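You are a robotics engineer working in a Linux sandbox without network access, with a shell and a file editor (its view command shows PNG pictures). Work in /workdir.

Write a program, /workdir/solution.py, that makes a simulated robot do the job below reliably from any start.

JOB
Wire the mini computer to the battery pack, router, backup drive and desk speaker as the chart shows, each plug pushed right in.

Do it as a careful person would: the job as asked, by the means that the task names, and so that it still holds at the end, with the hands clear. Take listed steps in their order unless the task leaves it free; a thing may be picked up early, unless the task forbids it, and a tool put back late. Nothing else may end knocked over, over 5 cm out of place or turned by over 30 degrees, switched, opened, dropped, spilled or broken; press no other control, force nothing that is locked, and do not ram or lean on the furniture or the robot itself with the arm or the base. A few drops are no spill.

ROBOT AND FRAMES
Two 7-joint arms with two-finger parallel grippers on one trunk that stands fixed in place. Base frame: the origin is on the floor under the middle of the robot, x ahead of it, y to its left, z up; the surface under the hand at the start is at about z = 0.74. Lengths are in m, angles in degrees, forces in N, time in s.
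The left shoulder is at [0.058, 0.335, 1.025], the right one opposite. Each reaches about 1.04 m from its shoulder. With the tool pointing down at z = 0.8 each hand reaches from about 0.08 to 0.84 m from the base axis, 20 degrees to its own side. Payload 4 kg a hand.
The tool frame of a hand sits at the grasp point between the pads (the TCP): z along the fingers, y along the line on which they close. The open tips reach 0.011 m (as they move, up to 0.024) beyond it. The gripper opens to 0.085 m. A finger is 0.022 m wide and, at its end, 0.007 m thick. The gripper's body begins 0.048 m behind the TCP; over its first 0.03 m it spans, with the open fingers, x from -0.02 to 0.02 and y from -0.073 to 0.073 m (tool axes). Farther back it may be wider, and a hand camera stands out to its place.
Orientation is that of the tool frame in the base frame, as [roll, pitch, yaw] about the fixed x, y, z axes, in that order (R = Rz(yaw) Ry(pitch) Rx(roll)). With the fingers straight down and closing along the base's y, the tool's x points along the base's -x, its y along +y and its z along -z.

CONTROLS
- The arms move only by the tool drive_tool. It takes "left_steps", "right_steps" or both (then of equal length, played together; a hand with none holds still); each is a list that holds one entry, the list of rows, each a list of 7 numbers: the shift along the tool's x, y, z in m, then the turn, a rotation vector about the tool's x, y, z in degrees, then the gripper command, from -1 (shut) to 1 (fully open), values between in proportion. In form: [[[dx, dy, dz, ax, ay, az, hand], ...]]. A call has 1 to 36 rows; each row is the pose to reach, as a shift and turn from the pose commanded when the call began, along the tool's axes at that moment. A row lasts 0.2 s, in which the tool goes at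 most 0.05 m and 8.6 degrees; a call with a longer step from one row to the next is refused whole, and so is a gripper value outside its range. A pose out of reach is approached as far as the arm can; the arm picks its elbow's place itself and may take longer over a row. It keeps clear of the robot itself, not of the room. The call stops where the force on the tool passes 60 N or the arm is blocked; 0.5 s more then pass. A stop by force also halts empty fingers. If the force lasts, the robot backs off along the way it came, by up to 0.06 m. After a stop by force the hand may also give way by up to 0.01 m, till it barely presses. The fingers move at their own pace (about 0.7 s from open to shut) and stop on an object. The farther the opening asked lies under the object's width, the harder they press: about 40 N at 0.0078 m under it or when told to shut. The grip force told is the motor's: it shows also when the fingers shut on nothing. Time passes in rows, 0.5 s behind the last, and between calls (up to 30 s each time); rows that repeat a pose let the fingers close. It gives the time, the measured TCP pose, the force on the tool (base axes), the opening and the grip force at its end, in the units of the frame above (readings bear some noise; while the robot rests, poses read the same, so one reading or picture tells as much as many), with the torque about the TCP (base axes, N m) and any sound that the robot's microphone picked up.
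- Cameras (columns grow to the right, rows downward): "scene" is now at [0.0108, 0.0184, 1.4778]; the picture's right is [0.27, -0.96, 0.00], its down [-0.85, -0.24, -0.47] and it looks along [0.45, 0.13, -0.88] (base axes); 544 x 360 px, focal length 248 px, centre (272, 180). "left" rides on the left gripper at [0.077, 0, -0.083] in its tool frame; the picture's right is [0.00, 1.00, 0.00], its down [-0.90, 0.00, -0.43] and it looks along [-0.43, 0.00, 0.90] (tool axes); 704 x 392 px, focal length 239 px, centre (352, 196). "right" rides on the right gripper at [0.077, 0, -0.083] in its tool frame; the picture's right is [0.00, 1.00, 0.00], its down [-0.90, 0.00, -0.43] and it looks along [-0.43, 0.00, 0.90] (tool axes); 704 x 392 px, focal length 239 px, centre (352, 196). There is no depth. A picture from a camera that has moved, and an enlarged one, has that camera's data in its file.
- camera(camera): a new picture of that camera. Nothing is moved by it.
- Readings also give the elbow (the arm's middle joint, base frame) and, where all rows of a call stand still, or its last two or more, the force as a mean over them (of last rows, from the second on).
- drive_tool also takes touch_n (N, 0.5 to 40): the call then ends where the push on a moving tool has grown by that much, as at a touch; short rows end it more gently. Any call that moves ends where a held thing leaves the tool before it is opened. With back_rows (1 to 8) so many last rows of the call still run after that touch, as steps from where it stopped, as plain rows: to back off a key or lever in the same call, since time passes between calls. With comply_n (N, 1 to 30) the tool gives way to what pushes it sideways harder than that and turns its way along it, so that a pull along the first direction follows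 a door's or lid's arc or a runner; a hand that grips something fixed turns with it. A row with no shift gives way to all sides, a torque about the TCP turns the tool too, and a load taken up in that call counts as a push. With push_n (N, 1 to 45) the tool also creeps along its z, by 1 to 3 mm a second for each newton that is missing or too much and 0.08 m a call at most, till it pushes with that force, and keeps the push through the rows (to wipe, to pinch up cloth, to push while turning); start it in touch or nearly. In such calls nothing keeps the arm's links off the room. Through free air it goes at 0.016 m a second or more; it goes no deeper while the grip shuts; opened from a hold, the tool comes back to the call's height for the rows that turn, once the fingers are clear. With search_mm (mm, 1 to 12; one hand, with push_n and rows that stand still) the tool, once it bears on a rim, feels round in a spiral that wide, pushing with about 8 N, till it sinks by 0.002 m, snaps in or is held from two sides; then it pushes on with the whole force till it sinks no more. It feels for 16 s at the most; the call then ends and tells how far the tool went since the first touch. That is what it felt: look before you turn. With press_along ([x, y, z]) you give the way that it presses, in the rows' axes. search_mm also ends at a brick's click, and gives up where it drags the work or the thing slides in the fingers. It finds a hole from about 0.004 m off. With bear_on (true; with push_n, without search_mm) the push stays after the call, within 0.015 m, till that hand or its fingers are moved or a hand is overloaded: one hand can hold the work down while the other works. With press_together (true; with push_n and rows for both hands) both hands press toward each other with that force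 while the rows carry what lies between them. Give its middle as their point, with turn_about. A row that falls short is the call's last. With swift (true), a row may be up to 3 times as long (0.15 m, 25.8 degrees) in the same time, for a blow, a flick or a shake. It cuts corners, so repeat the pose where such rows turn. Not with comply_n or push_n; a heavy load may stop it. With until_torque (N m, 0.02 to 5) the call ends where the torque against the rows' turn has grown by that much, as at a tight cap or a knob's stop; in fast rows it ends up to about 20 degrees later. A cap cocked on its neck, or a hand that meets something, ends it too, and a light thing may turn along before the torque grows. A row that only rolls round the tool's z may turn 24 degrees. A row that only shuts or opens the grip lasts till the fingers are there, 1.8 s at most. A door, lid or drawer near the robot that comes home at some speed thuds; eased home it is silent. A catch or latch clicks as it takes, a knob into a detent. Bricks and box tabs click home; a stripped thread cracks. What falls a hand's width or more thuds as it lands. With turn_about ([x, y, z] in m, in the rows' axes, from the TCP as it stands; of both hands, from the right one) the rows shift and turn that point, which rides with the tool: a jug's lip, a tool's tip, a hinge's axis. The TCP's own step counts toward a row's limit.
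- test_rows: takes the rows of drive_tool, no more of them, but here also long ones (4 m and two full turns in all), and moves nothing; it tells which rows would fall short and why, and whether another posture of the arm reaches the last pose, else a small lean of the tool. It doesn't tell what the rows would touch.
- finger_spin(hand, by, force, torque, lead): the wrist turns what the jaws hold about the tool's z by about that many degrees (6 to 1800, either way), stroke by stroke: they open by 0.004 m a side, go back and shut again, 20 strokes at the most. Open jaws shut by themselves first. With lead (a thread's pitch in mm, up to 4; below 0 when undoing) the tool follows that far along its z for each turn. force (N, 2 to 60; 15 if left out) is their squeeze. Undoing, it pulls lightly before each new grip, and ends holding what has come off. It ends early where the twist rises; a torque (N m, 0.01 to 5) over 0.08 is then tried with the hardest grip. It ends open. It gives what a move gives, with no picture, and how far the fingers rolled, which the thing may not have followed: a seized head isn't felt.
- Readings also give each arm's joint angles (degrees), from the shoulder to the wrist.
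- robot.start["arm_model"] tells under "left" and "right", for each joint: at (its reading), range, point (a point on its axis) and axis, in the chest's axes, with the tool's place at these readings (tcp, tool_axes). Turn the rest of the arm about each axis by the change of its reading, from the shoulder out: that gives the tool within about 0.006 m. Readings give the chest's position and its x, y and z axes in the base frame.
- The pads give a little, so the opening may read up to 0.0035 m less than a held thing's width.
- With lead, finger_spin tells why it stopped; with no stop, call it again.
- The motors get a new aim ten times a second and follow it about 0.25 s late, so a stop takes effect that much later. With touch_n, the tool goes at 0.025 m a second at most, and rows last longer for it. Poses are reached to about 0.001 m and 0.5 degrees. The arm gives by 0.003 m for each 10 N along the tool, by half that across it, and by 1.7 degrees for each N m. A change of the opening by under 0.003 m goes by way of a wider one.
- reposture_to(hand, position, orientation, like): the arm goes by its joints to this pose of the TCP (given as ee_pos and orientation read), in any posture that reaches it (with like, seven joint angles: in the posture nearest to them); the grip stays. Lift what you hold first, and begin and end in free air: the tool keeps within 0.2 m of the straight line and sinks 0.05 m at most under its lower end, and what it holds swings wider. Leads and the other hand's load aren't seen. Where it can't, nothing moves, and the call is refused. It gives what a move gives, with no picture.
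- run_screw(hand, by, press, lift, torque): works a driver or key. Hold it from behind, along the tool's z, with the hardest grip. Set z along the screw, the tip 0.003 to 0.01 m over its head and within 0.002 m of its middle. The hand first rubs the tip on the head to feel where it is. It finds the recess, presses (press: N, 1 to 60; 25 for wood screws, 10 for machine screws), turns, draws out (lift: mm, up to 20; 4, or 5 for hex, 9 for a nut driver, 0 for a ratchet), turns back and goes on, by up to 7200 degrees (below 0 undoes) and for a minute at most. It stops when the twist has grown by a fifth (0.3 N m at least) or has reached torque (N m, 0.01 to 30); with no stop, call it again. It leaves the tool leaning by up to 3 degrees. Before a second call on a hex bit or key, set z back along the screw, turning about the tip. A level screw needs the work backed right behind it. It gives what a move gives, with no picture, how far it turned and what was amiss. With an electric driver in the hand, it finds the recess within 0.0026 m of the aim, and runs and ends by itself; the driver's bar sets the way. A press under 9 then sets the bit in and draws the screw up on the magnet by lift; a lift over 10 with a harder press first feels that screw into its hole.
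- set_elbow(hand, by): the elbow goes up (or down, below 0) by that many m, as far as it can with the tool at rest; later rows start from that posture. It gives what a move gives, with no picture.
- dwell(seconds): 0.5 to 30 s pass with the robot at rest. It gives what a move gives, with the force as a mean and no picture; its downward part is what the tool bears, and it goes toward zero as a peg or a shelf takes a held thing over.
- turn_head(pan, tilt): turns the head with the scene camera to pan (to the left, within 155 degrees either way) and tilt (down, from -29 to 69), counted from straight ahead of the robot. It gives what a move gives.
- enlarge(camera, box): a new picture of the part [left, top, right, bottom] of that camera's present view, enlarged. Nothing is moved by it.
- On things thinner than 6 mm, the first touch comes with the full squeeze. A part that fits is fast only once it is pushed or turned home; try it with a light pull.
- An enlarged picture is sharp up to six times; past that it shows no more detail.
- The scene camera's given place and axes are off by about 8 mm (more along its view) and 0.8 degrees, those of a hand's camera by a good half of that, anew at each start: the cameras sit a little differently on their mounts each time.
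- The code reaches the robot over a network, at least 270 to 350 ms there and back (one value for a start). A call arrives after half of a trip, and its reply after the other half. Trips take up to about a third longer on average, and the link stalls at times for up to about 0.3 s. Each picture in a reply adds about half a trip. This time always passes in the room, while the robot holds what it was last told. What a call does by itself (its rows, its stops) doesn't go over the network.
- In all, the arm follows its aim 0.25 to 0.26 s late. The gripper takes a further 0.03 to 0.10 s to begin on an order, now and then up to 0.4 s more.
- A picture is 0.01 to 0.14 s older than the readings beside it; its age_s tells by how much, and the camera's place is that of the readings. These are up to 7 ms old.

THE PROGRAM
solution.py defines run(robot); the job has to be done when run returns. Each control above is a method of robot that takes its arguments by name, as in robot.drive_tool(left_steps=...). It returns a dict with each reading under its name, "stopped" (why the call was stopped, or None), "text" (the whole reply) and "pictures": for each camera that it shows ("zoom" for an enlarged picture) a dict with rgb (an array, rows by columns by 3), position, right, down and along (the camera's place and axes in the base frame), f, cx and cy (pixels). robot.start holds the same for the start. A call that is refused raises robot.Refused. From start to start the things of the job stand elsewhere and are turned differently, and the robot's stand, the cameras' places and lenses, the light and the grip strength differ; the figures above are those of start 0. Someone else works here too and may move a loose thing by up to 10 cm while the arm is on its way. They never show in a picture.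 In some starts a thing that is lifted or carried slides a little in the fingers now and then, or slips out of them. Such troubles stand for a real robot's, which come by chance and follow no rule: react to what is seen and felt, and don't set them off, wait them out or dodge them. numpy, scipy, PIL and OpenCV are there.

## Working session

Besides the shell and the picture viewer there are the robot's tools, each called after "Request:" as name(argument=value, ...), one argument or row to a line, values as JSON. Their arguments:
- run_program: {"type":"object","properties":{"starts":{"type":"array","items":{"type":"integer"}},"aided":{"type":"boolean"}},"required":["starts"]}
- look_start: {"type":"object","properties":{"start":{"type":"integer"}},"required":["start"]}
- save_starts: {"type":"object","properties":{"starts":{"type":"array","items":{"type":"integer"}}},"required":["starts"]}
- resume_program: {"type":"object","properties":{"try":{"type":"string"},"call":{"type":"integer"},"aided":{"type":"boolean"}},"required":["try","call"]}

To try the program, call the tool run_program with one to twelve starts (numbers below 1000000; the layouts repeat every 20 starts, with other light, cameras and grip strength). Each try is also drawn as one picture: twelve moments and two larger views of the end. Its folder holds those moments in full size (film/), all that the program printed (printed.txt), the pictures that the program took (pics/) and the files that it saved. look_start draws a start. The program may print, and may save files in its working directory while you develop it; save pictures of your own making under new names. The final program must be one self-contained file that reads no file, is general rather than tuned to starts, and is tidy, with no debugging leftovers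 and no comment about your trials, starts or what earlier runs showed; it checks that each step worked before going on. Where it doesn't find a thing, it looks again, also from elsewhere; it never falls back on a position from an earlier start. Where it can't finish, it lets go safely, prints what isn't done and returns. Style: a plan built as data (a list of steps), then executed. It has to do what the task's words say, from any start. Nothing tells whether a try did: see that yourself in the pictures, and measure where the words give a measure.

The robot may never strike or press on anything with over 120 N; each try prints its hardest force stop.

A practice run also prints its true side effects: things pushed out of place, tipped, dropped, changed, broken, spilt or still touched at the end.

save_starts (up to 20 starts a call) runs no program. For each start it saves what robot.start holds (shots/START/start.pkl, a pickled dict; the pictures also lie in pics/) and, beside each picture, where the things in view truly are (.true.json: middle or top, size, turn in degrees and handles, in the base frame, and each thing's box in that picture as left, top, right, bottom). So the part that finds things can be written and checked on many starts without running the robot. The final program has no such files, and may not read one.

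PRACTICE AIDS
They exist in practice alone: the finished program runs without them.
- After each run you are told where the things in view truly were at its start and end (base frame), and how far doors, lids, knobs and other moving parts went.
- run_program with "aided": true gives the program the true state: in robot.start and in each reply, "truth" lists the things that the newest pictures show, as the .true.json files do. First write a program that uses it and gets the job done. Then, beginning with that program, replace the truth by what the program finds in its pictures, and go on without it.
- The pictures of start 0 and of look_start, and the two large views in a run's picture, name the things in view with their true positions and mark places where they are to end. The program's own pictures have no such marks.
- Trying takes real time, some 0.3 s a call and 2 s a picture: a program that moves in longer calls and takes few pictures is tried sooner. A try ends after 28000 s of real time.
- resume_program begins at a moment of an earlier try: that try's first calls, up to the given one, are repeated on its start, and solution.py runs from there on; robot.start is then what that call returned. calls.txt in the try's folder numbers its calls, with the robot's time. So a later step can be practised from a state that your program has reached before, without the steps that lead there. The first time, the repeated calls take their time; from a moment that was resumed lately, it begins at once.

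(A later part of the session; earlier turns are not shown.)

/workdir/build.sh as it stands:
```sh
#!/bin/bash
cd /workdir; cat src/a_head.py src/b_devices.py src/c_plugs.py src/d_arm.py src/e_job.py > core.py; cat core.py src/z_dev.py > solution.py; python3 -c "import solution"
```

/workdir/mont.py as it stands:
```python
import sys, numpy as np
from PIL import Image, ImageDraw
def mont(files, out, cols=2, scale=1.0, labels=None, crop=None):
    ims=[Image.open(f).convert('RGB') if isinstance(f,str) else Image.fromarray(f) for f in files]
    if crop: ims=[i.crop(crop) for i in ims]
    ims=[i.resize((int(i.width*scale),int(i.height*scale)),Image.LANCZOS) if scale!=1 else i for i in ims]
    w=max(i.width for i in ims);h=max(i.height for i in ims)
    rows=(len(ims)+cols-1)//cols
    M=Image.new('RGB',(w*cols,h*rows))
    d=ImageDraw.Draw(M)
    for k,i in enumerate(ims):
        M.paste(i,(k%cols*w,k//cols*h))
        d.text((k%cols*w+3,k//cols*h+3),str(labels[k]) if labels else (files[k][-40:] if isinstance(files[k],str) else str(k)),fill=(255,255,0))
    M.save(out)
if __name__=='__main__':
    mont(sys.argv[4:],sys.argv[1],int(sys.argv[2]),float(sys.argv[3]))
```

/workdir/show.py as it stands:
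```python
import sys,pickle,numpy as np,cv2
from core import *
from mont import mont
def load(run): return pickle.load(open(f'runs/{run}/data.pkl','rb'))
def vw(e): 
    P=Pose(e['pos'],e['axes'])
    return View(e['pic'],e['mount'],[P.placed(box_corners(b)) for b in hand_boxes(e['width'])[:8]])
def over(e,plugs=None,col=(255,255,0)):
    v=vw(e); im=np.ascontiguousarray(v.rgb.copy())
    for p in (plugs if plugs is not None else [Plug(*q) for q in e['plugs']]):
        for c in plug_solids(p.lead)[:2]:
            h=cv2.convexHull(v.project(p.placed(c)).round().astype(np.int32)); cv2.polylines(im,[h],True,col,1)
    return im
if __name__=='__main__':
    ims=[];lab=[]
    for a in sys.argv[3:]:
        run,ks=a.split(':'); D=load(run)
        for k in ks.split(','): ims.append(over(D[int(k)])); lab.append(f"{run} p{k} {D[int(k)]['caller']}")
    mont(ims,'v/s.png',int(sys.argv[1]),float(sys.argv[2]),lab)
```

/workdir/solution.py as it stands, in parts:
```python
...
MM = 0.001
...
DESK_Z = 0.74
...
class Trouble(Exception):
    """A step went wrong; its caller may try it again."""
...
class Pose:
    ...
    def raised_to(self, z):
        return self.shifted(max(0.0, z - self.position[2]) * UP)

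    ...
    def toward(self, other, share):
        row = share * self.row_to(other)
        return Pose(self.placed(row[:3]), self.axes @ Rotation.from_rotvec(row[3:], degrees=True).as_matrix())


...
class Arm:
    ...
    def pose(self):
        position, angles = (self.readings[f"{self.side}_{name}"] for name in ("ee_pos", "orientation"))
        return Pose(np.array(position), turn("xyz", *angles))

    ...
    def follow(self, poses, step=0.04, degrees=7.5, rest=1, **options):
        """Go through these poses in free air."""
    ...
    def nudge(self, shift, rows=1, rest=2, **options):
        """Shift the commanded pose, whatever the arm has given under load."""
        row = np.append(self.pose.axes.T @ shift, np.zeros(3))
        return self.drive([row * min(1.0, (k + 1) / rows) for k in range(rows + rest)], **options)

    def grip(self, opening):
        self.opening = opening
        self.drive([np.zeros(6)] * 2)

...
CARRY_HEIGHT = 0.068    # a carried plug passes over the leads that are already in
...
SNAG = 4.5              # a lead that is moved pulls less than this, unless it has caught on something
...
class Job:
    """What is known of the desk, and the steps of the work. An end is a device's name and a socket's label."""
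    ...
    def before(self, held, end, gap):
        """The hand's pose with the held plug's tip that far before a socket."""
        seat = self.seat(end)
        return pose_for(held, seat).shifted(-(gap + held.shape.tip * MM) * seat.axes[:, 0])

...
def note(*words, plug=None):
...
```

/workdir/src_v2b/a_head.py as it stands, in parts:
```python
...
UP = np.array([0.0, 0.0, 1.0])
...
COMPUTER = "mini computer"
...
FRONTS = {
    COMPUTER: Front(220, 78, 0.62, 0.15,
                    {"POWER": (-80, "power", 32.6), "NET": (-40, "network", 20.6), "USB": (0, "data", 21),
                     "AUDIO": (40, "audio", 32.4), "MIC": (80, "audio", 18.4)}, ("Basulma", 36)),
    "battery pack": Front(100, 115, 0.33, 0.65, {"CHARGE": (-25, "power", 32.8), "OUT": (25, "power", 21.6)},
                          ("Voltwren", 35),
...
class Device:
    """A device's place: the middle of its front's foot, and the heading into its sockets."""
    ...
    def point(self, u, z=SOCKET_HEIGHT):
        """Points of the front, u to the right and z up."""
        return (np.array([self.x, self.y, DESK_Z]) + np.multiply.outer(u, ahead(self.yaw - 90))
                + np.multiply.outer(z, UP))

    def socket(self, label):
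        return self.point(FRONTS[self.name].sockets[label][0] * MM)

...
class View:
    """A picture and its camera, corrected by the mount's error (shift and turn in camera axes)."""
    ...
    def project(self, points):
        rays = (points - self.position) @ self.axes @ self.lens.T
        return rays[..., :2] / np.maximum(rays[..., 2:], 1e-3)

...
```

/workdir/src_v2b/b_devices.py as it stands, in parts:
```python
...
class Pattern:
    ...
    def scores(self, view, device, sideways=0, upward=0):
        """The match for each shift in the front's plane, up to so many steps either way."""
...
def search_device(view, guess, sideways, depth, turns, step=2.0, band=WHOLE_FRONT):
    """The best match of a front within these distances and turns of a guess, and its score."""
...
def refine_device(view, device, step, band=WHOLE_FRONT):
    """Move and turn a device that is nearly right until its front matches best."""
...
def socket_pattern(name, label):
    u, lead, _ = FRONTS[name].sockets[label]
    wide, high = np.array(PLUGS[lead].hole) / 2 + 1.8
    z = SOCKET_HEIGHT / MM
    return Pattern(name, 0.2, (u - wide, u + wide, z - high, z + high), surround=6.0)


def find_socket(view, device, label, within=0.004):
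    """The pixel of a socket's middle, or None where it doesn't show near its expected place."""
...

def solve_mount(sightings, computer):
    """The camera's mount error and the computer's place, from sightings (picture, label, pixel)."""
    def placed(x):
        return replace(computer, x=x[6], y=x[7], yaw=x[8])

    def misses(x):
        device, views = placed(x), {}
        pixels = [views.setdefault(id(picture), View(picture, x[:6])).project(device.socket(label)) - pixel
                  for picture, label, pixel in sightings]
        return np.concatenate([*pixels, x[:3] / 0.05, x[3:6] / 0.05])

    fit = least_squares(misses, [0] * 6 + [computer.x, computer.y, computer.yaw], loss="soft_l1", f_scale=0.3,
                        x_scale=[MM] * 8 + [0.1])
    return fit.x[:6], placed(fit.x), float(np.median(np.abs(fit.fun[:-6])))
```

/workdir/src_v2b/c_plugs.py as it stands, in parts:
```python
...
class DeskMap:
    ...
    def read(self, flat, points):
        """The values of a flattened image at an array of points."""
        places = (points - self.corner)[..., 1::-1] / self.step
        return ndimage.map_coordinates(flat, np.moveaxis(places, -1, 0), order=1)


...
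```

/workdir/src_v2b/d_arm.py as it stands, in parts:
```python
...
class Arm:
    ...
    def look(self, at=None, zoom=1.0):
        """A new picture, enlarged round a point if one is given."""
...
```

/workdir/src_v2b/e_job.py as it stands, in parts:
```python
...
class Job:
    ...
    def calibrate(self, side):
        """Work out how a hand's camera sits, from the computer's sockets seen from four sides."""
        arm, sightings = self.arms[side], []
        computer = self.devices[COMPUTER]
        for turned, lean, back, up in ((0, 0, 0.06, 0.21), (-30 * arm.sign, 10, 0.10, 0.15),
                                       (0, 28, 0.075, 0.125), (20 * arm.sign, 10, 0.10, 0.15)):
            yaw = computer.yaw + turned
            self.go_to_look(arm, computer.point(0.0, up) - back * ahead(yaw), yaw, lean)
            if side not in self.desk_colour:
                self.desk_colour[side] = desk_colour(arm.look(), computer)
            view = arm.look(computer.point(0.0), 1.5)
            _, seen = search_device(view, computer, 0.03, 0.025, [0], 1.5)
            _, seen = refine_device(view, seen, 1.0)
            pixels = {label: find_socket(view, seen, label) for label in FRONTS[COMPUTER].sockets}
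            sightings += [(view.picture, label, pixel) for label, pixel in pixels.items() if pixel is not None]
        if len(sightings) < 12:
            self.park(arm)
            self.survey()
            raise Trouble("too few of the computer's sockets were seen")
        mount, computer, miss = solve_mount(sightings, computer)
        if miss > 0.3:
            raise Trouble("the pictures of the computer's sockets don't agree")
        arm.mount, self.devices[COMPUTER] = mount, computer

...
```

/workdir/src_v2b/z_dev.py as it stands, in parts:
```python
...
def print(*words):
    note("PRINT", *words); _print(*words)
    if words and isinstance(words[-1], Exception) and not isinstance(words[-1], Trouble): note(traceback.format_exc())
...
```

View /workdir/runs/018_start40/film.png

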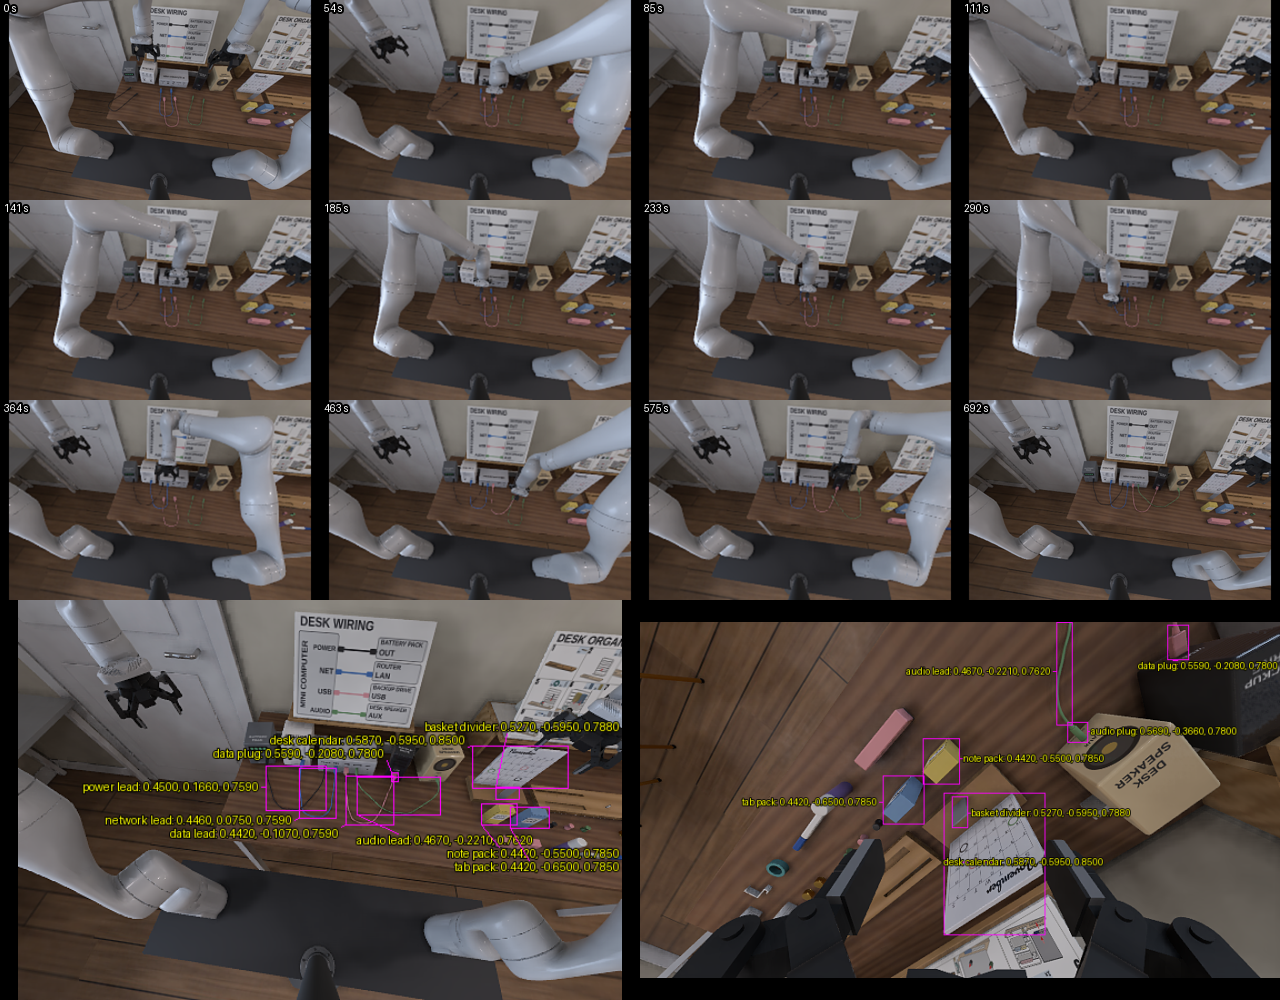

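```bash
cd /workdir && cat > src/z_fault.py <<'E'

# ---- fault tests (not part of the final program): first plug of each lead is dropped, second is left half in
COUNT = {}
_insert, _push = Job.insert, Job.push
def insert(self, arm, held, end):
    n = COUNT[held.lead] = COUNT.get(held.lead, 0) + 1
    if n == 1:
        start = arm.pose.raised_to(DESK_Z + CARRY_HEIGHT + 0.02)
        goal = self.before(held, end, 0.05).raised_to(start.position[2])
        arm.follow([start, start.toward(goal, 0.8)], step=0.02, degrees=6, touch_n=SNAG)
        arm.grip(0.04); arm.grip(0.0); note("TEST dropped", held.lead)
        raise Trouble("test drop")
    COUNT["half"] = n == 2
    return _insert(self, arm, held, end)
def push(self, arm, mouth, frame):
    if not COUNT.get("half"): return _push(self, arm, mouth, frame)
    COUNT["half"] = False; arm.heard = ""
    for _ in range(10):
        offset = (arm.pose.position - mouth.position) @ frame
        if offset[0] > 0.0045: break
        arm.nudge(frame @ [0.0015, *np.clip(-0.7 * offset, -MM, MM)[1:]], rows=2)
    note("TEST half", offset * 1e3, arm.heard)
    return True
Job.insert, Job.push = insert, push
E
./build.sh; cat src/z_fault.py >> solution.py; python3 -c "import solution"
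```

```text
(no output)
```

Request:
run_program(
  starts=[55,56,57,58],
  aided=true,
)

```text
start 55: the program ran to its end; ended at 978 s after 532 calls; force stops 0; side effects: none; picture: runs/019_start55/film.png
truly, at the start (base frame, m): power lead middle [0.294, 0.314, 0.742]; power plug middle [0.413, 0.369, 0.746], turned -83.0 degrees; power plug middle [0.422, 0.289, 0.746], turned -83.0 degrees; network lead middle [0.344, 0.133, 0.743]; network plug middle [0.467, 0.181, 0.746], turned -86.0 degrees; network plug middle [0.472, 0.101, 0.746], turned -86.0 degrees; data lead middle [0.323, -0.046, 0.742]; data plug middle [0.41, 0.051, 0.745], turned -60.0 degrees; data plug middle [0.45, -0.018, 0.745], turned -60.0 degrees; audio lead middle [0.334, -0.341, 0.742]; audio plug middle [0.429, -0.249, 0.745], turned -64.0 degrees; audio plug middle [0.465, -0.321, 0.745], turned -64.0 degrees; backup drive middle [0.567, -0.133, 0.81], turned -86.0 degrees; desk speaker middle [0.594, -0.265, 0.815], turned -92.0 degrees; router middle [0.572, 0.222, 0.805], turned -90.0 degrees; wiring chart middle [0.731, 0.03, 1.033], turned -90.0 degrees
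truly, at the end (base frame, m): power lead middle [0.403, 0.23, 0.76]; power plug middle [0.517, 0.337, 0.78], turned -92.0 degrees; power plug middle [0.516, 0.118, 0.78], turned -92.0 degrees; network lead middle [0.387, 0.14, 0.757]; network plug middle [0.502, 0.195, 0.779], turned -89.0 degrees; network plug middle [0.516, 0.078, 0.78], turned -92.0 degrees; data lead middle [0.386, -0.046, 0.758]; data plug middle [0.513, 0.037, 0.78], turned -89.0 degrees; data plug middle [0.493, -0.138, 0.78], turned -86.0 degrees; audio lead middle [0.412, -0.137, 0.762]; audio plug middle [0.515, -0.003, 0.78], turned -91.0 degrees; audio plug middle [0.526, -0.267, 0.78], turned -90.0 degrees; desk calendar middle [0.537, -0.545, 0.85], turned -90.0 degrees; basket divider middle [0.477, -0.545, 0.788], turned 0.0 degrees; note pack middle [0.392, -0.5, 0.785], turned -90.0 degrees; tab pack middle [0.392, -0.6, 0.785], turned -90.0 degrees
wire power - test drop
wire network - test drop
wire data - test drop
wire data - the right arm was stopped: stopped in row 4 (right hand): the held thing left the tool; the commanded pose is now the measured one
wire audio - test drop
wire audio - the audio plug doesn't go right into the desk speaker
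Done: all four leads are plugged in at both ends.

start 56: the program ran to its end; ended at 1069 s after 572 calls; force stops 0; side effects: none; picture: runs/019_start56/film.png
truly, at the start (base frame, m): power lead middle [0.333, 0.266, 0.742]; power plug middle [0.46, 0.294, 0.746], turned -95.0 degrees; power plug middle [0.453, 0.216, 0.746], turned -95.0 degrees; network lead middle [0.427, 0.137, 0.743]; network plug middle [0.553, 0.174, 0.746], turned -91.0 degrees; network plug middle [0.551, 0.094, 0.746], turned -91.0 degrees; data lead middle [0.41, -0.129, 0.742]; data plug middle [0.496, -0.032, 0.745], turned -60.0 degrees; data plug middle [0.537, -0.101, 0.745], turned -60.0 degrees; audio lead middle [0.367, -0.268, 0.742]; audio plug middle [0.467, -0.182, 0.745], turned -67.0 degrees; audio plug middle [0.499, -0.255, 0.745], turned -67.0 degrees; router middle [0.695, 0.209, 0.805], turned -93.0 degrees; battery pack middle [0.686, 0.371, 0.797], turned -81.0 degrees; wiring chart middle [0.831, 0.03, 1.033], turned -90.0 degrees; mini computer middle [0.69, 0.017, 0.779], turned -94.0 degrees
truly, at the end (base frame, m): power lead middle [0.506, 0.213, 0.761]; power plug middle [0.616, 0.334, 0.78], turned -81.0 degrees; power plug middle [0.621, 0.102, 0.78], turned -94.0 degrees; network lead middle [0.502, 0.139, 0.758]; network plug middle [0.625, 0.182, 0.779], turned -91.0 degrees; network plug middle [0.621, 0.062, 0.78], turned -94.0 degrees; data lead middle [0.493, -0.064, 0.758]; data plug middle [0.616, 0.022, 0.78], turned -93.0 degrees; data plug middle [0.603, -0.167, 0.78], turned -98.0 degrees; audio lead middle [0.518, -0.165, 0.763]; audio plug middle [0.616, -0.018, 0.78], turned -93.0 degrees; audio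 plug middle [0.625, -0.311, 0.78], turned -91.0 degrees; note pack middle [0.492, -0.5, 0.785], turned -90.0 degrees; desk calendar middle [0.637, -0.545, 0.85], turned -90.0 degrees; tab pack middle [0.492, -0.6, 0.785], turned -90.0 degrees; felt wiper middle [0.402, -0.55, 0.765], turned -90.0 degrees
wire power - test drop
wire network - test drop
wire data - test drop
wire audio - test drop
wire audio - the audio plug doesn't go right into the desk speaker
wire audio - the audio plug doesn't go right into the desk speaker
wire audio - the right arm fell short of its aim
Done: all four leads are plugged in at both ends.

start 57: the program ran to its end; ended at 953 s after 505 calls; force stops 0; side effects: none; picture: runs/019_start57/film.png
truly, at the start (base frame, m): power lead middle [0.367, 0.188, 0.742]; power plug middle [0.464, 0.276, 0.746], turned -64.0 degrees; power plug middle [0.496, 0.203, 0.746], turned -71.0 degrees; network lead middle [0.351, 0.074, 0.743]; network plug middle [0.471, 0.11, 0.746], turned -91.0 degrees; network plug middle [0.482, 0.036, 0.746], turned -96.0 degrees; data lead middle [0.376, -0.133, 0.742]; data plug middle [0.467, -0.04, 0.745], turned -62.0 degrees; data plug middle [0.504, -0.111, 0.745], turned -62.0 degrees; audio lead middle [0.295, -0.348, 0.742]; audio plug middle [0.406, -0.276, 0.745], turned -74.0 degrees; audio plug middle [0.427, -0.352, 0.745], turned -74.0 degrees; backup drive middle [0.637, -0.272, 0.81], turned -96.0 degrees; desk speaker middle [0.624, -0.39, 0.815], turned -82.0 degrees; mini computer middle [0.627, -0.072, 0.779], turned -94.0 degrees; wiring chart middle [0.781, -0.07, 1.033], turned -90.0 degrees
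truly, at the end (base frame, m): power lead middle [0.444, 0.125, 0.761]; power plug middle [0.557, 0.237, 0.78], turned -88.0 degrees; power plug middle [0.558, 0.013, 0.78], turned -94.0 degrees; network lead middle [0.444, 0.057, 0.758]; network plug middle [0.572, 0.106, 0.779], turned -86.0 degrees; network plug middle [0.557, -0.027, 0.78], turned -95.0 degrees; data lead middle [0.442, -0.161, 0.759]; data plug middle [0.552, -0.067, 0.78], turned -94.0 degrees; data plug middle [0.561, -0.265, 0.78], turned -96.0 degrees; audio lead middle [0.452, -0.256, 0.761]; audio plug middle [0.551, -0.107, 0.78], turned -93.0 degrees; audio plug middle [0.553, -0.4, 0.78], turned -82.0 degrees; desk calendar middle [0.587, -0.645, 0.85], turned -90.0 degrees; note pack middle [0.442, -0.6, 0.785], turned -90.0 degrees; basket divider middle [0.527, -0.645, 0.788], turned 0.0 degrees; tab pack middle [0.442, -0.7, 0.785], turned -90.0 degrees
wire power - test drop
wire network - test drop
wire data - test drop
wire data - the data plug doesn't go right into the mini computer
wire audio - test drop
Done: all four leads are plugged in at both ends.

start 58: the program ran to its end; ended at 215 s after 60 calls; force stops 0; side effects: none; picture: runs/019_start58/film.png
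truly, at the start (base frame, m): power lead middle [0.333, 0.268, 0.742]; power plug middle [0.456, 0.226, 0.746], turned -127.0 degrees; power plug middle [0.409, 0.162, 0.746], turned -127.0 degrees; network lead middle [0.385, 0.062, 0.743]; network plug middle [0.511, 0.099, 0.746], turned -91.0 degrees; network plug middle [0.51, 0.019, 0.746], turned -91.0 degrees; data lead middle [0.356, -0.14, 0.742]; data plug middle [0.464, -0.068, 0.745], turned -74.0 degrees; data plug middle [0.486, -0.145, 0.745], turned -74.0 degrees; audio lead middle [0.282, -0.318, 0.742]; audio plug middle [0.401, -0.261, 0.745], turned -82.0 degrees; audio plug middle [0.412, -0.34, 0.745], turned -82.0 degrees; router middle [0.635, 0.136, 0.805], turned -85.0 degrees; backup drive middle [0.642, -0.249, 0.81], turned -99.0 degrees; wiring chart middle [0.781, -0.07, 1.033], turned -90.0 degrees; battery pack middle [0.631, 0.279, 0.797], turned -86.0 degrees
truly, at the end (base frame, m): power lead middle [0.333, 0.268, 0.742]; power plug middle [0.456, 0.226, 0.746], turned -127.0 degrees; power plug middle [0.409, 0.162, 0.746], turned -127.0 degrees; network lead middle [0.385, 0.062, 0.743]; network plug middle [0.511, 0.099, 0.746], turned -91.0 degrees; network plug middle [0.51, 0.019, 0.746], turned -91.0 degrees; data lead middle [0.356, -0.14, 0.742]; data plug middle [0.464, -0.068, 0.745], turned -74.0 degrees; data plug middle [0.486, -0.145, 0.745], turned -74.0 degrees; audio lead middle [0.282, -0.318, 0.742]; audio plug middle [0.412, -0.34, 0.745], turned -82.0 degrees; desk calendar middle [0.587, -0.645, 0.85], turned -90.0 degrees; note pack middle [0.442, -0.6, 0.785], turned -90.0 degrees; basket divider middle [0.527, -0.645, 0.788], turned 0.0 degrees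; tab pack middle [0.442, -0.7, 0.785], turned -90.0 degrees; desk speaker middle [0.628, -0.392, 0.815], turned -86.0 degrees
calibrate right - too few of the computer's sockets were seen
calibrate right - too few of the computer's sockets were seen
calibrate right - too few of the computer's sockets were seen
Not done: the power plug is not in the battery pack's OUT socket; the power plug is not in the mini computer's POWER socket; the network plug is not in the router's LAN socket; the network plug is not in the mini computer's NET socket; the data plug is not in the backup drive's USB socket; the data plug is not in the mini computer's USB socket; the audio plug is not in the desk speaker's AUX socket; the audio plug is not in the mini computer's AUDIO socket
```

```bash
cd /workdir; cut -c1-250 runs/019_start58/log.txt; python3 show.py 2 0.9 019_start58:3,4,5,6
```

```text
[6 17s p1] survey (572.9 -55.5 3.0) (578.0 276.2 5.0) (588.6 154.7 5.0) (589.5 -243.2 -10.0) (570.9 -409.5 0.0)
[22 70s p8] survey (572.9 -55.5 3.0) (578.0 276.2 5.0) (588.6 154.7 5.0) (587.5 -243.5 -5.0) (570.9 -409.5 0.0)
[22 70s p8] PRINT calibrate right - too few of the computer's sockets were seen
[39 125s p14] survey (572.8 -53.5 3.0) (578.0 276.2 5.0) (588.7 154.7 5.0) (589.1 -243.2 -10.0) (570.8 -407.5 0.0)
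[39 125s p14] PRINT calibrate right - too few of the computer's sockets were seen
[56 184s p20] survey (570.0 -57.7 3.0) (577.9 276.3 5.0) (584.3 134.3 5.0) (587.8 -243.9 -5.0) (571.0 -409.7 0.0)
[56 184s p20] PRINT calibrate right - too few of the computer's sockets were seen
[60 215s p20] PRINT Not done: the power plug is not in the battery pack's OUT socket; the power plug is not in the mini computer's POWER socket; the network plug is not in the router's LAN socket; the network plug is not in the mini computer's NET so
```

View /workdir/v/s.png

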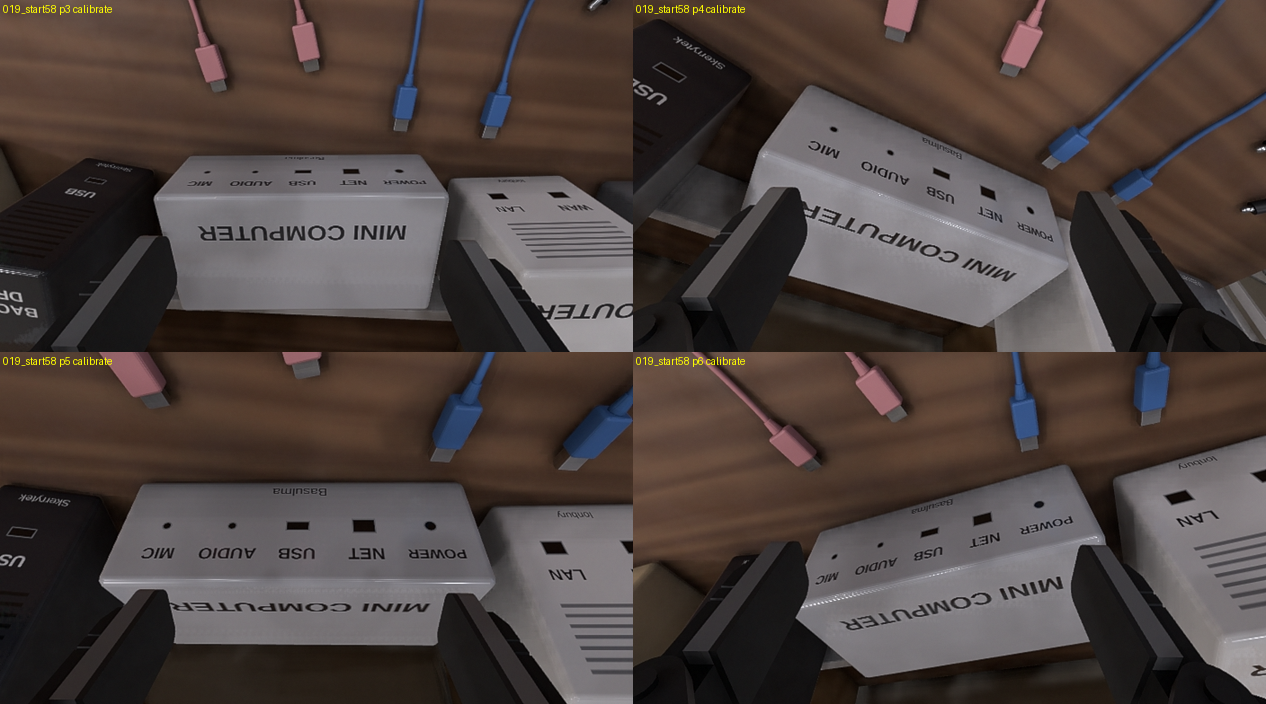

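```bash
cd /workdir && cat > t23.py <<'E'
from show import *
np.set_printoptions(precision=2,suppress=True,linewidth=200)
D=load('019_start58')
print([ (t['centre'],t['yaw']) for e in D for t in e['truth'] if t['name']==COMPUTER][:1])
ims=[]
for k in (3,4,5,6):
    e=D[k]; v=vw(e); c=Device(COMPUTER,*e['devices'][COMPUTER])
    s1,seen=search_device(v,c,0.03,0.025,[0],1.5); s2,seen2=refine_device(v,seen,1.0)
    print(k,c,round(s1,2),seen,round(s2,2),seen2)
    for label in FRONTS[COMPUTER].sockets:
        p=socket_pattern(COMPUTER,label); sc=p.scores(v,seen2,40,40); r,cc=np.unravel_index(sc.argmax(),sc.shape)
        print('    ',label,round(float(sc.max()),2),(cc-40)*0.2,(r-40)*0.2)
    im=v.rgb.copy()
    for label in FRONTS[COMPUTER].sockets: cv2.circle(im,tuple(v.project(seen2.socket(label)).round().astype(int).tolist()),3,(255,255,0),1)
    ims.append(im)
mont(ims,'v/s.png',2,0.9,['']*4)
E
python3 t23.py
```

```text
[([0.624, -0.06, 0.779], -86.0)]
3 Device(name='mini computer', x=np.float64(0.5728672555944819), y=np.float64(-0.0554960735640353), yaw=3.0) 0.69 Device(name='mini computer', x=np.float64(0.5686732928449486), y=np.float64(-0.0662302794711123), yaw=3.0) 0.59 Device(name='mini computer', x=np.float64(0.5687833027371271), y=np.float64(-0.06591886605410356), yaw=np.float64(3.1631407520655723))
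     POWER 0.84 -3.4000000000000004 -0.2
     NET 0.74 -0.4 0.2
     USB 0.74 2.4000000000000004 0.0
     AUDIO 0.86 5.2 0.4
     MIC 0.85 7.800000000000001 0.4
4 Device(name='mini computer', x=np.float64(0.5728672555944819), y=np.float64(-0.0554960735640353), yaw=3.0) 0.57 Device(name='mini computer', x=np.float64(0.57502152253272), y=np.float64(-0.058387290255813136), yaw=3.0) 0.48 Device(name='mini computer', x=np.float64(0.5744201678113645), y=np.float64(-0.0583722171040731), yaw=np.float64(3.215162194247289))
     POWER 0.88 -4.6000000000000005 -0.4
     NET 0.79 -0.4 0.2
     USB 0.83 3.8000000000000003 0.6000000000000001
     AUDIO 0.9 7.800000000000001 1.2000000000000002
     MIC 0.11 8.0 7.6000000000000005
5 Device(name='mini computer', x=np.float64(0.5728672555944819), y=np.float64(-0.0554960735640353), yaw=3.0) 0.54 Device(name='mini computer', x=np.float64(0.570841705363782), y=np.float64(-0.06461457926743382), yaw=3.0) 0.43 Device(name='mini computer', x=np.float64(0.5713522325105443), y=np.float64(-0.06399403183761058), yaw=np.float64(2.1100209441317626))
     POWER 0.85 -5.6000000000000005 0.8
     NET 0.67 0.0 0.6000000000000001
     USB 0.8 5.0 0.2
     AUDIO 0.56 8.0 0.2
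     MIC 0.11 6.6000000000000005 -1.6
6 Device(name='mini computer', x=np.float64(0.5728672555944819), y=np.float64(-0.0554960735640353), yaw=3.0) 0.59 Device(name='mini computer', x=np.float64(0.5710772171668753), y=np.float64(-0.0691084121738294), yaw=3.0) 0.5 Device(name='mini computer', x=np.float64(0.5718176884993013), y=np.float64(-0.0687810898177852), yaw=np.float64(3.119311331521738))
     POWER 0.88 -3.8000000000000003 0.2
     NET 0.77 0.2 0.4
     USB 0.86 4.2 0.4
     AUDIO 0.9 8.0 0.4
     MIC 0.09 5.0 -0.2
```

```bash
cd /workdir && cat > t24.py <<'E'
from show import *
import glob,re,time
np.set_printoptions(precision=1,suppress=True,linewidth=200)
M={}
for f in glob.glob('runs/01[3-9]*/log.txt'):
    st=int(re.search(r'start(\d+)',f).group(1))
    for i,l in enumerate([l for l in open(f) if 'calibrated' in l]): M[st,i]=[float(x) for x in re.search(r'calibrated.*?\[(.*?)\]',l).group(1).split()]
A=np.array(list(M.values())); print(len(A),'sd',A.std(0),'min',A.min(0),'max',A.max(0))
def sight(picture,computer):
    views=[View({**picture,"position":picture["position"]+lift*UP},np.zeros(6)) for lift in np.arange(-30,31,6)*MM]
    R=[search_device(v,computer,0.03,0.03,[0],1.5) for v in views]
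    k=int(np.argmax([r[0] for r in R])); view=views[k]
    s,seen=refine_device(view,R[k][1],1.0)
    print('   lift',k*6-30,np.round([r[0] for r in R],2).tolist(),round(s,2))
    px={label:find_socket(view,seen,label) for label in FRONTS[COMPUTER].sockets}
    return [(picture,l,p) for l,p in px.items() if p is not None]
D=load('019_start58'); S=[]; t=time.time()
for k in (3,4,5,6):
    e=D[k]; c=Device(COMPUTER,*e['devices'][COMPUTER]); S+=sight(e['pic'],c)
m,c2,miss=solve_mount(S,c); print(len(S),m*1e3,c2,miss,time.time()-t)
E
OMP_NUM_THREADS=1 python3 t24.py
```

```text
92 sd [2.9 3.  5.  5.  5.4 4.8] min [ -4.5  -8.  -12.1 -12.2 -13.  -11. ] max [ 6.9  6.2 10.4 10.  12.4 11.7]
   lift -18 [0.44, 0.48, 0.73, 0.61, 0.73, 0.62, 0.56, 0.55, 0.41, 0.46, 0.36] 0.78
   lift -12 [0.34, 0.53, 0.74, 0.79, 0.67, 0.58, 0.47, 0.43, 0.39, 0.41, 0.42] 0.75
   lift -12 [0.23, 0.2, 0.48, 0.76, 0.68, 0.53, 0.44, 0.38, 0.29, 0.23, 0.26] 0.85
   lift -12 [0.24, 0.42, 0.62, 0.76, 0.67, 0.56, 0.5, 0.44, 0.4, 0.36, 0.37] 0.77
20 [  3.9  -2.2  16.3   8.7  -2.7 -13.4] Device(name='mini computer', x=np.float64(0.5629375485279329), y=np.float64(-0.06438749557164289), yaw=np.float64(3.8950205500149293)) 0.09503822776561321 7.245882034301758
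```

```bash
cd /workdir && python3 - <<'E'
p='src/b_devices.py'; s=open(p).read()
old='''def solve_mount('''
new='''def sight_sockets(picture, computer):
    """Sightings (picture, label, pixel) of the computer's sockets, by a camera whose height is still uncertain."""
    views = [View({**picture, "position": picture["position"] + lift * MM * UP}, np.zeros(6))
             for lift in range(-28, 29, 4)]
    _, seen, view = max(((*search_device(view, computer, 0.04, 0.03, [0], 1.5), view) for view in views),
                        key=lambda found: found[0])
    _, seen = refine_device(view, seen, 1.0)
    pixels = {label: find_socket(view, seen, label) for label in FRONTS[COMPUTER].sockets}
    return [(picture, label, pixel) for label, pixel in pixels.items() if pixel is not None]


def solve_mount('''
assert s.count(old)==1; s=s.replace(old,new)
s=s.replace('''computer's place, from sightings (picture, label, pixel)."""''','''computer's place, from sightings of its sockets."""''')
open(p,'w').write(s)
p='src/e_job.py'; s=open(p).read()
old=s[s.index('            view = arm.look(computer.point(0.0), 1.5)'):s.index('        if len(sightings) < 12:')]
s=s.replace(old,'''            sightings += sight_sockets(arm.look(computer.point(0.0), 1.5).picture, computer)\n''')
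open(p,'w').write(s)
E
./build.sh
cat > t25.py <<'E'
from show import *
import glob,re,time
from multiprocessing import Pool
np.set_printoptions(precision=2,suppress=True,linewidth=200)
def one(run):
    D=load(run); mounts={e['side']:e['mount'] for e in D[:14]}; out=[]
    true={k:Device(k,*d) for k,d in D[-1]['devices'].items()}
    for err in ((0,0,0),(0,0,20),(0,0,-20),(0,12,0),(0,-12,0)):
        views=[View(e['pic'],mounts[e['side']]-np.r_[np.array(err)*MM,0,0,0]) for e in D[:2]]
        def best(guess,*search): return max((search_device(v,guess,*search) for v in views),key=lambda f:f[0])
        found=[best(Device(COMPUTER,0.6,0.0,0.0),0.3,0.15,range(-9,10,3))]; c=found[0][1]
        found+=[best(replace(c,name=n,yaw=0.0),0.55,0.05,range(-25,26,5)) for n in FRONTS if n!=COMPUTER]
        out.append(f"{run} {err} "+"  ".join("%.2f/%2.0f"%(s,1e3*np.hypot(d.x-true[d.name].x,d.y-true[d.name].y)) for s,d in found))
    return out
if __name__=='__main__':
    for o in Pool(2).map(one,['018_start40','018_start42','018_start43','018_start45','018_start49','018_start53']): print(*o,sep='\n')
E
time OMP_NUM_THREADS=1 python3 t25.py
```

```text
018_start40 (0, 0, 0) 0.76/ 2  0.89/ 2  0.72/13  0.82/ 5  0.89/ 5
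018_start40 (0, 0, 20) 0.75/ 9  0.79/ 8  0.71/12  0.76/10  0.84/ 7
018_start40 (0, 0, -20) 0.66/ 6  0.75/ 9  0.66/ 6  0.74/ 5  0.73/10
018_start40 (0, 12, 0) 0.65/21  0.77/25  0.65/27  0.74/21  0.72/29
018_start40 (0, -12, 0) 0.74/21  0.80/23  0.68/15  0.76/18  0.83/19
018_start42 (0, 0, 0) 0.80/ 7  0.88/ 2  0.75/ 9  0.80/12  0.90/ 5
018_start42 (0, 0, 20) 0.80/ 4  0.90/22  0.77/26  0.73/13  0.64/15
018_start42 (0, 0, -20) 0.69/14  0.76/13  0.60/18  0.69/11  0.87/18
018_start42 (0, 12, 0) 0.69/21  0.75/31  0.60/38  0.69/24  0.87/33
018_start42 (0, -12, 0) 0.79/26  0.86/35  0.78/31  0.73/33  0.62/39
018_start43 (0, 0, 0) 0.75/ 2  0.86/ 2  0.75/ 8  0.80/ 3  0.87/11
018_start43 (0, 0, 20) 0.74/ 3  0.89/ 6  0.71/ 7  0.79/16  0.80/14
018_start43 (0, 0, -20) 0.62/18  0.74/ 5  0.63/19  0.68/18  0.86/18
018_start43 (0, 12, 0) 0.62/ 9  0.72/26  0.62/16  0.68/ 8  0.85/13
018_start43 (0, -12, 0) 0.74/26  0.87/20  0.72/17  0.80/24  0.79/34
018_start45 (0, 0, 0) 0.80/ 3  0.88/ 3  0.76/ 6  0.79/ 2  0.91/ 3
018_start45 (0, 0, 20) 0.80/ 8  0.87/ 7  0.74/ 8  0.76/13  0.82/24
018_start45 (0, 0, -20) 0.68/12  0.81/26  0.70/15  0.67/ 2  0.84/ 5
018_start45 (0, 12, 0) 0.68/29  0.82/34  0.68/34  0.66/23  0.82/28
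018_start45 (0, -12, 0) 0.80/22  0.85/24  0.74/17  0.76/28  0.82/41
018_start49 (0, 0, 0) 0.73/ 2  0.87/ 1  0.72/ 6  0.78/ 1  0.91/ 1
018_start49 (0, 0, 20) 0.78/10  0.88/ 7  0.70/11  0.78/ 7  0.83/ 9
018_start49 (0, 0, -20) 0.64/11  0.76/ 7  0.63/11  0.72/ 6  0.77/11
018_start49 (0, 12, 0) 0.64/18  0.76/19  0.62/26  0.71/18  0.74/17
018_start49 (0, -12, 0) 0.78/18  0.89/20  0.70/14  0.77/17  0.82/23
018_start53 (0, 0, 0) 0.78/22  0.88/ 2  0.79/28  0.74/18  0.79/19
018_start53 (0, 0, 20) 0.80/ 8  0.85/ 7  0.77/ 1  0.75/15  0.86/24
018_start53 (0, 0, -20) 0.79/18  0.85/16  0.76/18  0.78/20  0.90/18
018_start53 (0, 12, 0) 0.78/ 6  0.86/ 8  0.76/ 6  0.76/ 6  0.91/ 6
018_start53 (0, -12, 0) 0.80/22  0.84/27  0.77/24  0.75/26  0.84/35
real	6m27.736s
user	11m5.312s
sys	0m1.126s
```

```bash
cd /workdir && python3 brief.py 019_start55 019_start56 019_start57 | cut -c1-200
```

```text
== 019_start55 978s 532 calls cal ['20 0.0255', '18 0.0483'] loc>=0.74 inhand sh>=0.86 dx<=1.8 dp<=2.2 seat sh>=0.97 dx -1.7..1.6 ey 0.5 slides 1
   true last8: along -2.5..1.0 side<=1.0 yaw<=2 tilt<=2 Done: 
   c43 p16 TEST dropped power
   c43 p16 PRINT wire power - test drop
   c74 p22 TEST half [4.5 0.1 0.2] 
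   c79 p23 RESEAT
   c140 p35 TEST dropped network
   c140 p35 PRINT wire network - test drop
   c173 p41 TEST half [ 4.5 -0.4  0.2] 
   c178 p42 RESEAT
   c263 p56 TEST dropped data
   c263 p56 PRINT wire data - test drop
   c301 p62 TEST half [4.5 0.  0.3] 
   c308 p64 RESEAT
   c313 p64 PUSH False n=2 F=8 [ 2.5 -0.5  0.5] [ 2.6 -0.4  0.6]5 [ 2.7 -0.3  0.7]8
   c315 p64 !! stopped in row 4 (right hand): the held thing left the tool; the commanded pose is now the measured one
   c315 p64 PRINT wire data - the right arm was stopped: stopped in row 4 (right hand): the held thing left the tool; the commanded pose is now the measured one
   c316 p64 !! stopped (right hand): the held thing left the tool; the commanded pose is now the measured one
   c405 p82 !! heard: thud
   c406 p82 TEST dropped audio
   c406 p82 PRINT wire audio - test drop
   c440 p88 TEST half [ 4.9  0.  -0.1] 
   c445 p89 RESEAT
   c458 p89 PUSH False n=10 F=27 [ 5.8 -2.1  1.8] [ 6.  -1.7  1.2]5 [ 8.7 -1.   1.1]8 [ 9.  -1.   1.4]12 [10.  -0.7  1.1]15 [13.7 -0.7  0.8]15 [22.1 -0.   5.4]10 [22.3  0.1  5.5]14 [
   c458 p89 PRINT wire audio - the audio plug doesn't go right into the desk speaker
   c466 p90 RESEAT
   c476 p90 PUSH True n=7 F=25 [5.7 1.4 0.1] [6.3 1.6 0.4]7 [ 7.7  1.2 -0.4]11 [ 8.3  1.2 -0.7]15 [ 8.8  1.  -1.9]20 [10.2  0.9 -1.9]24 [14.3  0.3 -1.8]23 [16.5  0.2 -0.9]25
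== 019_start56 1069s 572 calls cal ['18 0.043', '20 0.0916'] loc>=0.74 inhand sh>=0.72 dx<=1.3 dp<=2.4 seat sh>=0.97 dx -1.0..1.3 ey 0.3 slides 2
   true last8: along -1.8..1.0 side<=1.0 yaw<=1 tilt<=2 Done: 
   c42 p16 TEST dropped power
   c42 p16 PRINT wire power - test drop
   c77 p22 TEST half [ 5.2 -0.2  0.1] 
   c82 p23 RESEAT
   c164 p37 TEST dropped network
   c164 p37 PRINT wire network - test drop
   c199 p43 TEST half [ 4.5  0.2 -0. ] 
   c204 p44 RESEAT
   c288 p58 !! heard: thud
   c289 p58 TEST dropped data
   c289 p58 PRINT wire data - test drop
   c323 p64 TEST half [5.1 0.3 0. ] 
   c328 p65 RESEAT
   c388 p77 TEST dropped audio
   c388 p77 PRINT wire audio - test drop
   c423 p83 TEST half [ 4.8  0.  -0. ] 
   c428 p84 RESEAT
   c438 p84 !! stopped in row 3 (right hand): the held thing left the tool; the commanded pose is now the measured one
   c438 p84 PUSH False n=7 F=13 [ 3.5 -1.5  0.1] [ 4.2 -1.4 -0.2]6 [ 7.1 -1.4 -0.3]7 [ 8.  -0.8 -1.8]13 [11.4 -1.  -1. ]13 [14.5 -1.  -0.8]13 [24.3 -1.6  3.2]2 [24.9 -1.7  4.2]2
   c438 p84 PRINT wire audio - the audio plug doesn't go right into the desk speaker
   c446 p85 RESEAT
   c453 p85 !! stopped in row 3 (right hand): the held thing left the tool; the commanded pose is now the measured one
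   c453 p85 PUSH False n=4 F=1 [6.5 0.9 2.1] [10.6  1.4  1.9]0 [13.9  1.3  2.9]0 [16.1  1.   3.3]1 [17.4  0.6  3.8]-0
   c453 p85 PRINT wire audio - the audio plug doesn't go right into the desk speaker
   c461 p86 RESEAT
   c473 p86 PUSH False n=9 F=25 [ 4.2  1.7 -1.5] [ 5.6  1.6 -1.4]5 [ 6.1  1.6 -1.9]9 [ 9.8  2.6 -1.1]9 [13.3  3.5 -1.2]9 [13.7  3.3 -1.5]14 [14.4  3.2 -2.8]17 [16.8  2.8 -3.4]19 [19.
   c474 p86 PRINT wire audio - the right arm fell short of its aim
== 019_start57 952s 505 calls cal ['16 0.0457', '20 0.0631'] loc>=0.73 inhand sh>=0.82 dx<=1.1 dp<=2.2 seat sh>=0.97 dx -1.9..1.2 ey 0.4 slides 2
   true last8: along -2.8..0.3 side<=1.0 yaw<=3 tilt<=2 Done: 
   c41 p16 !! heard: thud
   c42 p16 TEST dropped power
   c42 p16 PRINT wire power - test drop
   c76 p22 TEST half [ 4.6 -0.2  0.2] 
   c81 p23 RESEAT
   c140 p35 TEST dropped network
   c140 p35 PRINT wire network - test drop
   c177 p41 TEST half [ 4.6  0.2 -0.2] 
   c182 p42 RESEAT
   c194 p42 PUSH True n=9 F=18 [ 2.8  1.1 -0.2] [ 3.2  0.9 -0.1]3 [ 5.9  0.2 -0.2]6 [ 7.   0.4 -0. ]9 [11.  -0.8  0.3]9 [13.3 -1.3  0.2]8 [18.2 -0.9  0.3]6 [18.4 -1.1  0.4]11 [20.8 -
   c268 p56 TEST dropped data
   c268 p56 PRINT wire data - test drop
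   c302 p62 TEST half [4.5 0.3 0.3] 
   c309 p64 RESEAT
   c313 p64 PUSH False n=1 F=7 [ 1.4 -0.6  1.5] [ 1.5 -0.5  1.5]7
   c320 p64 PRINT wire data - the data plug doesn't go right into the mini computer
   c404 p82 TEST dropped audio
   c404 p82 PRINT wire audio - test drop
   c438 p88 TEST half [ 7.2  0.2 -0.2] 
   c443 p89 RESEAT
```

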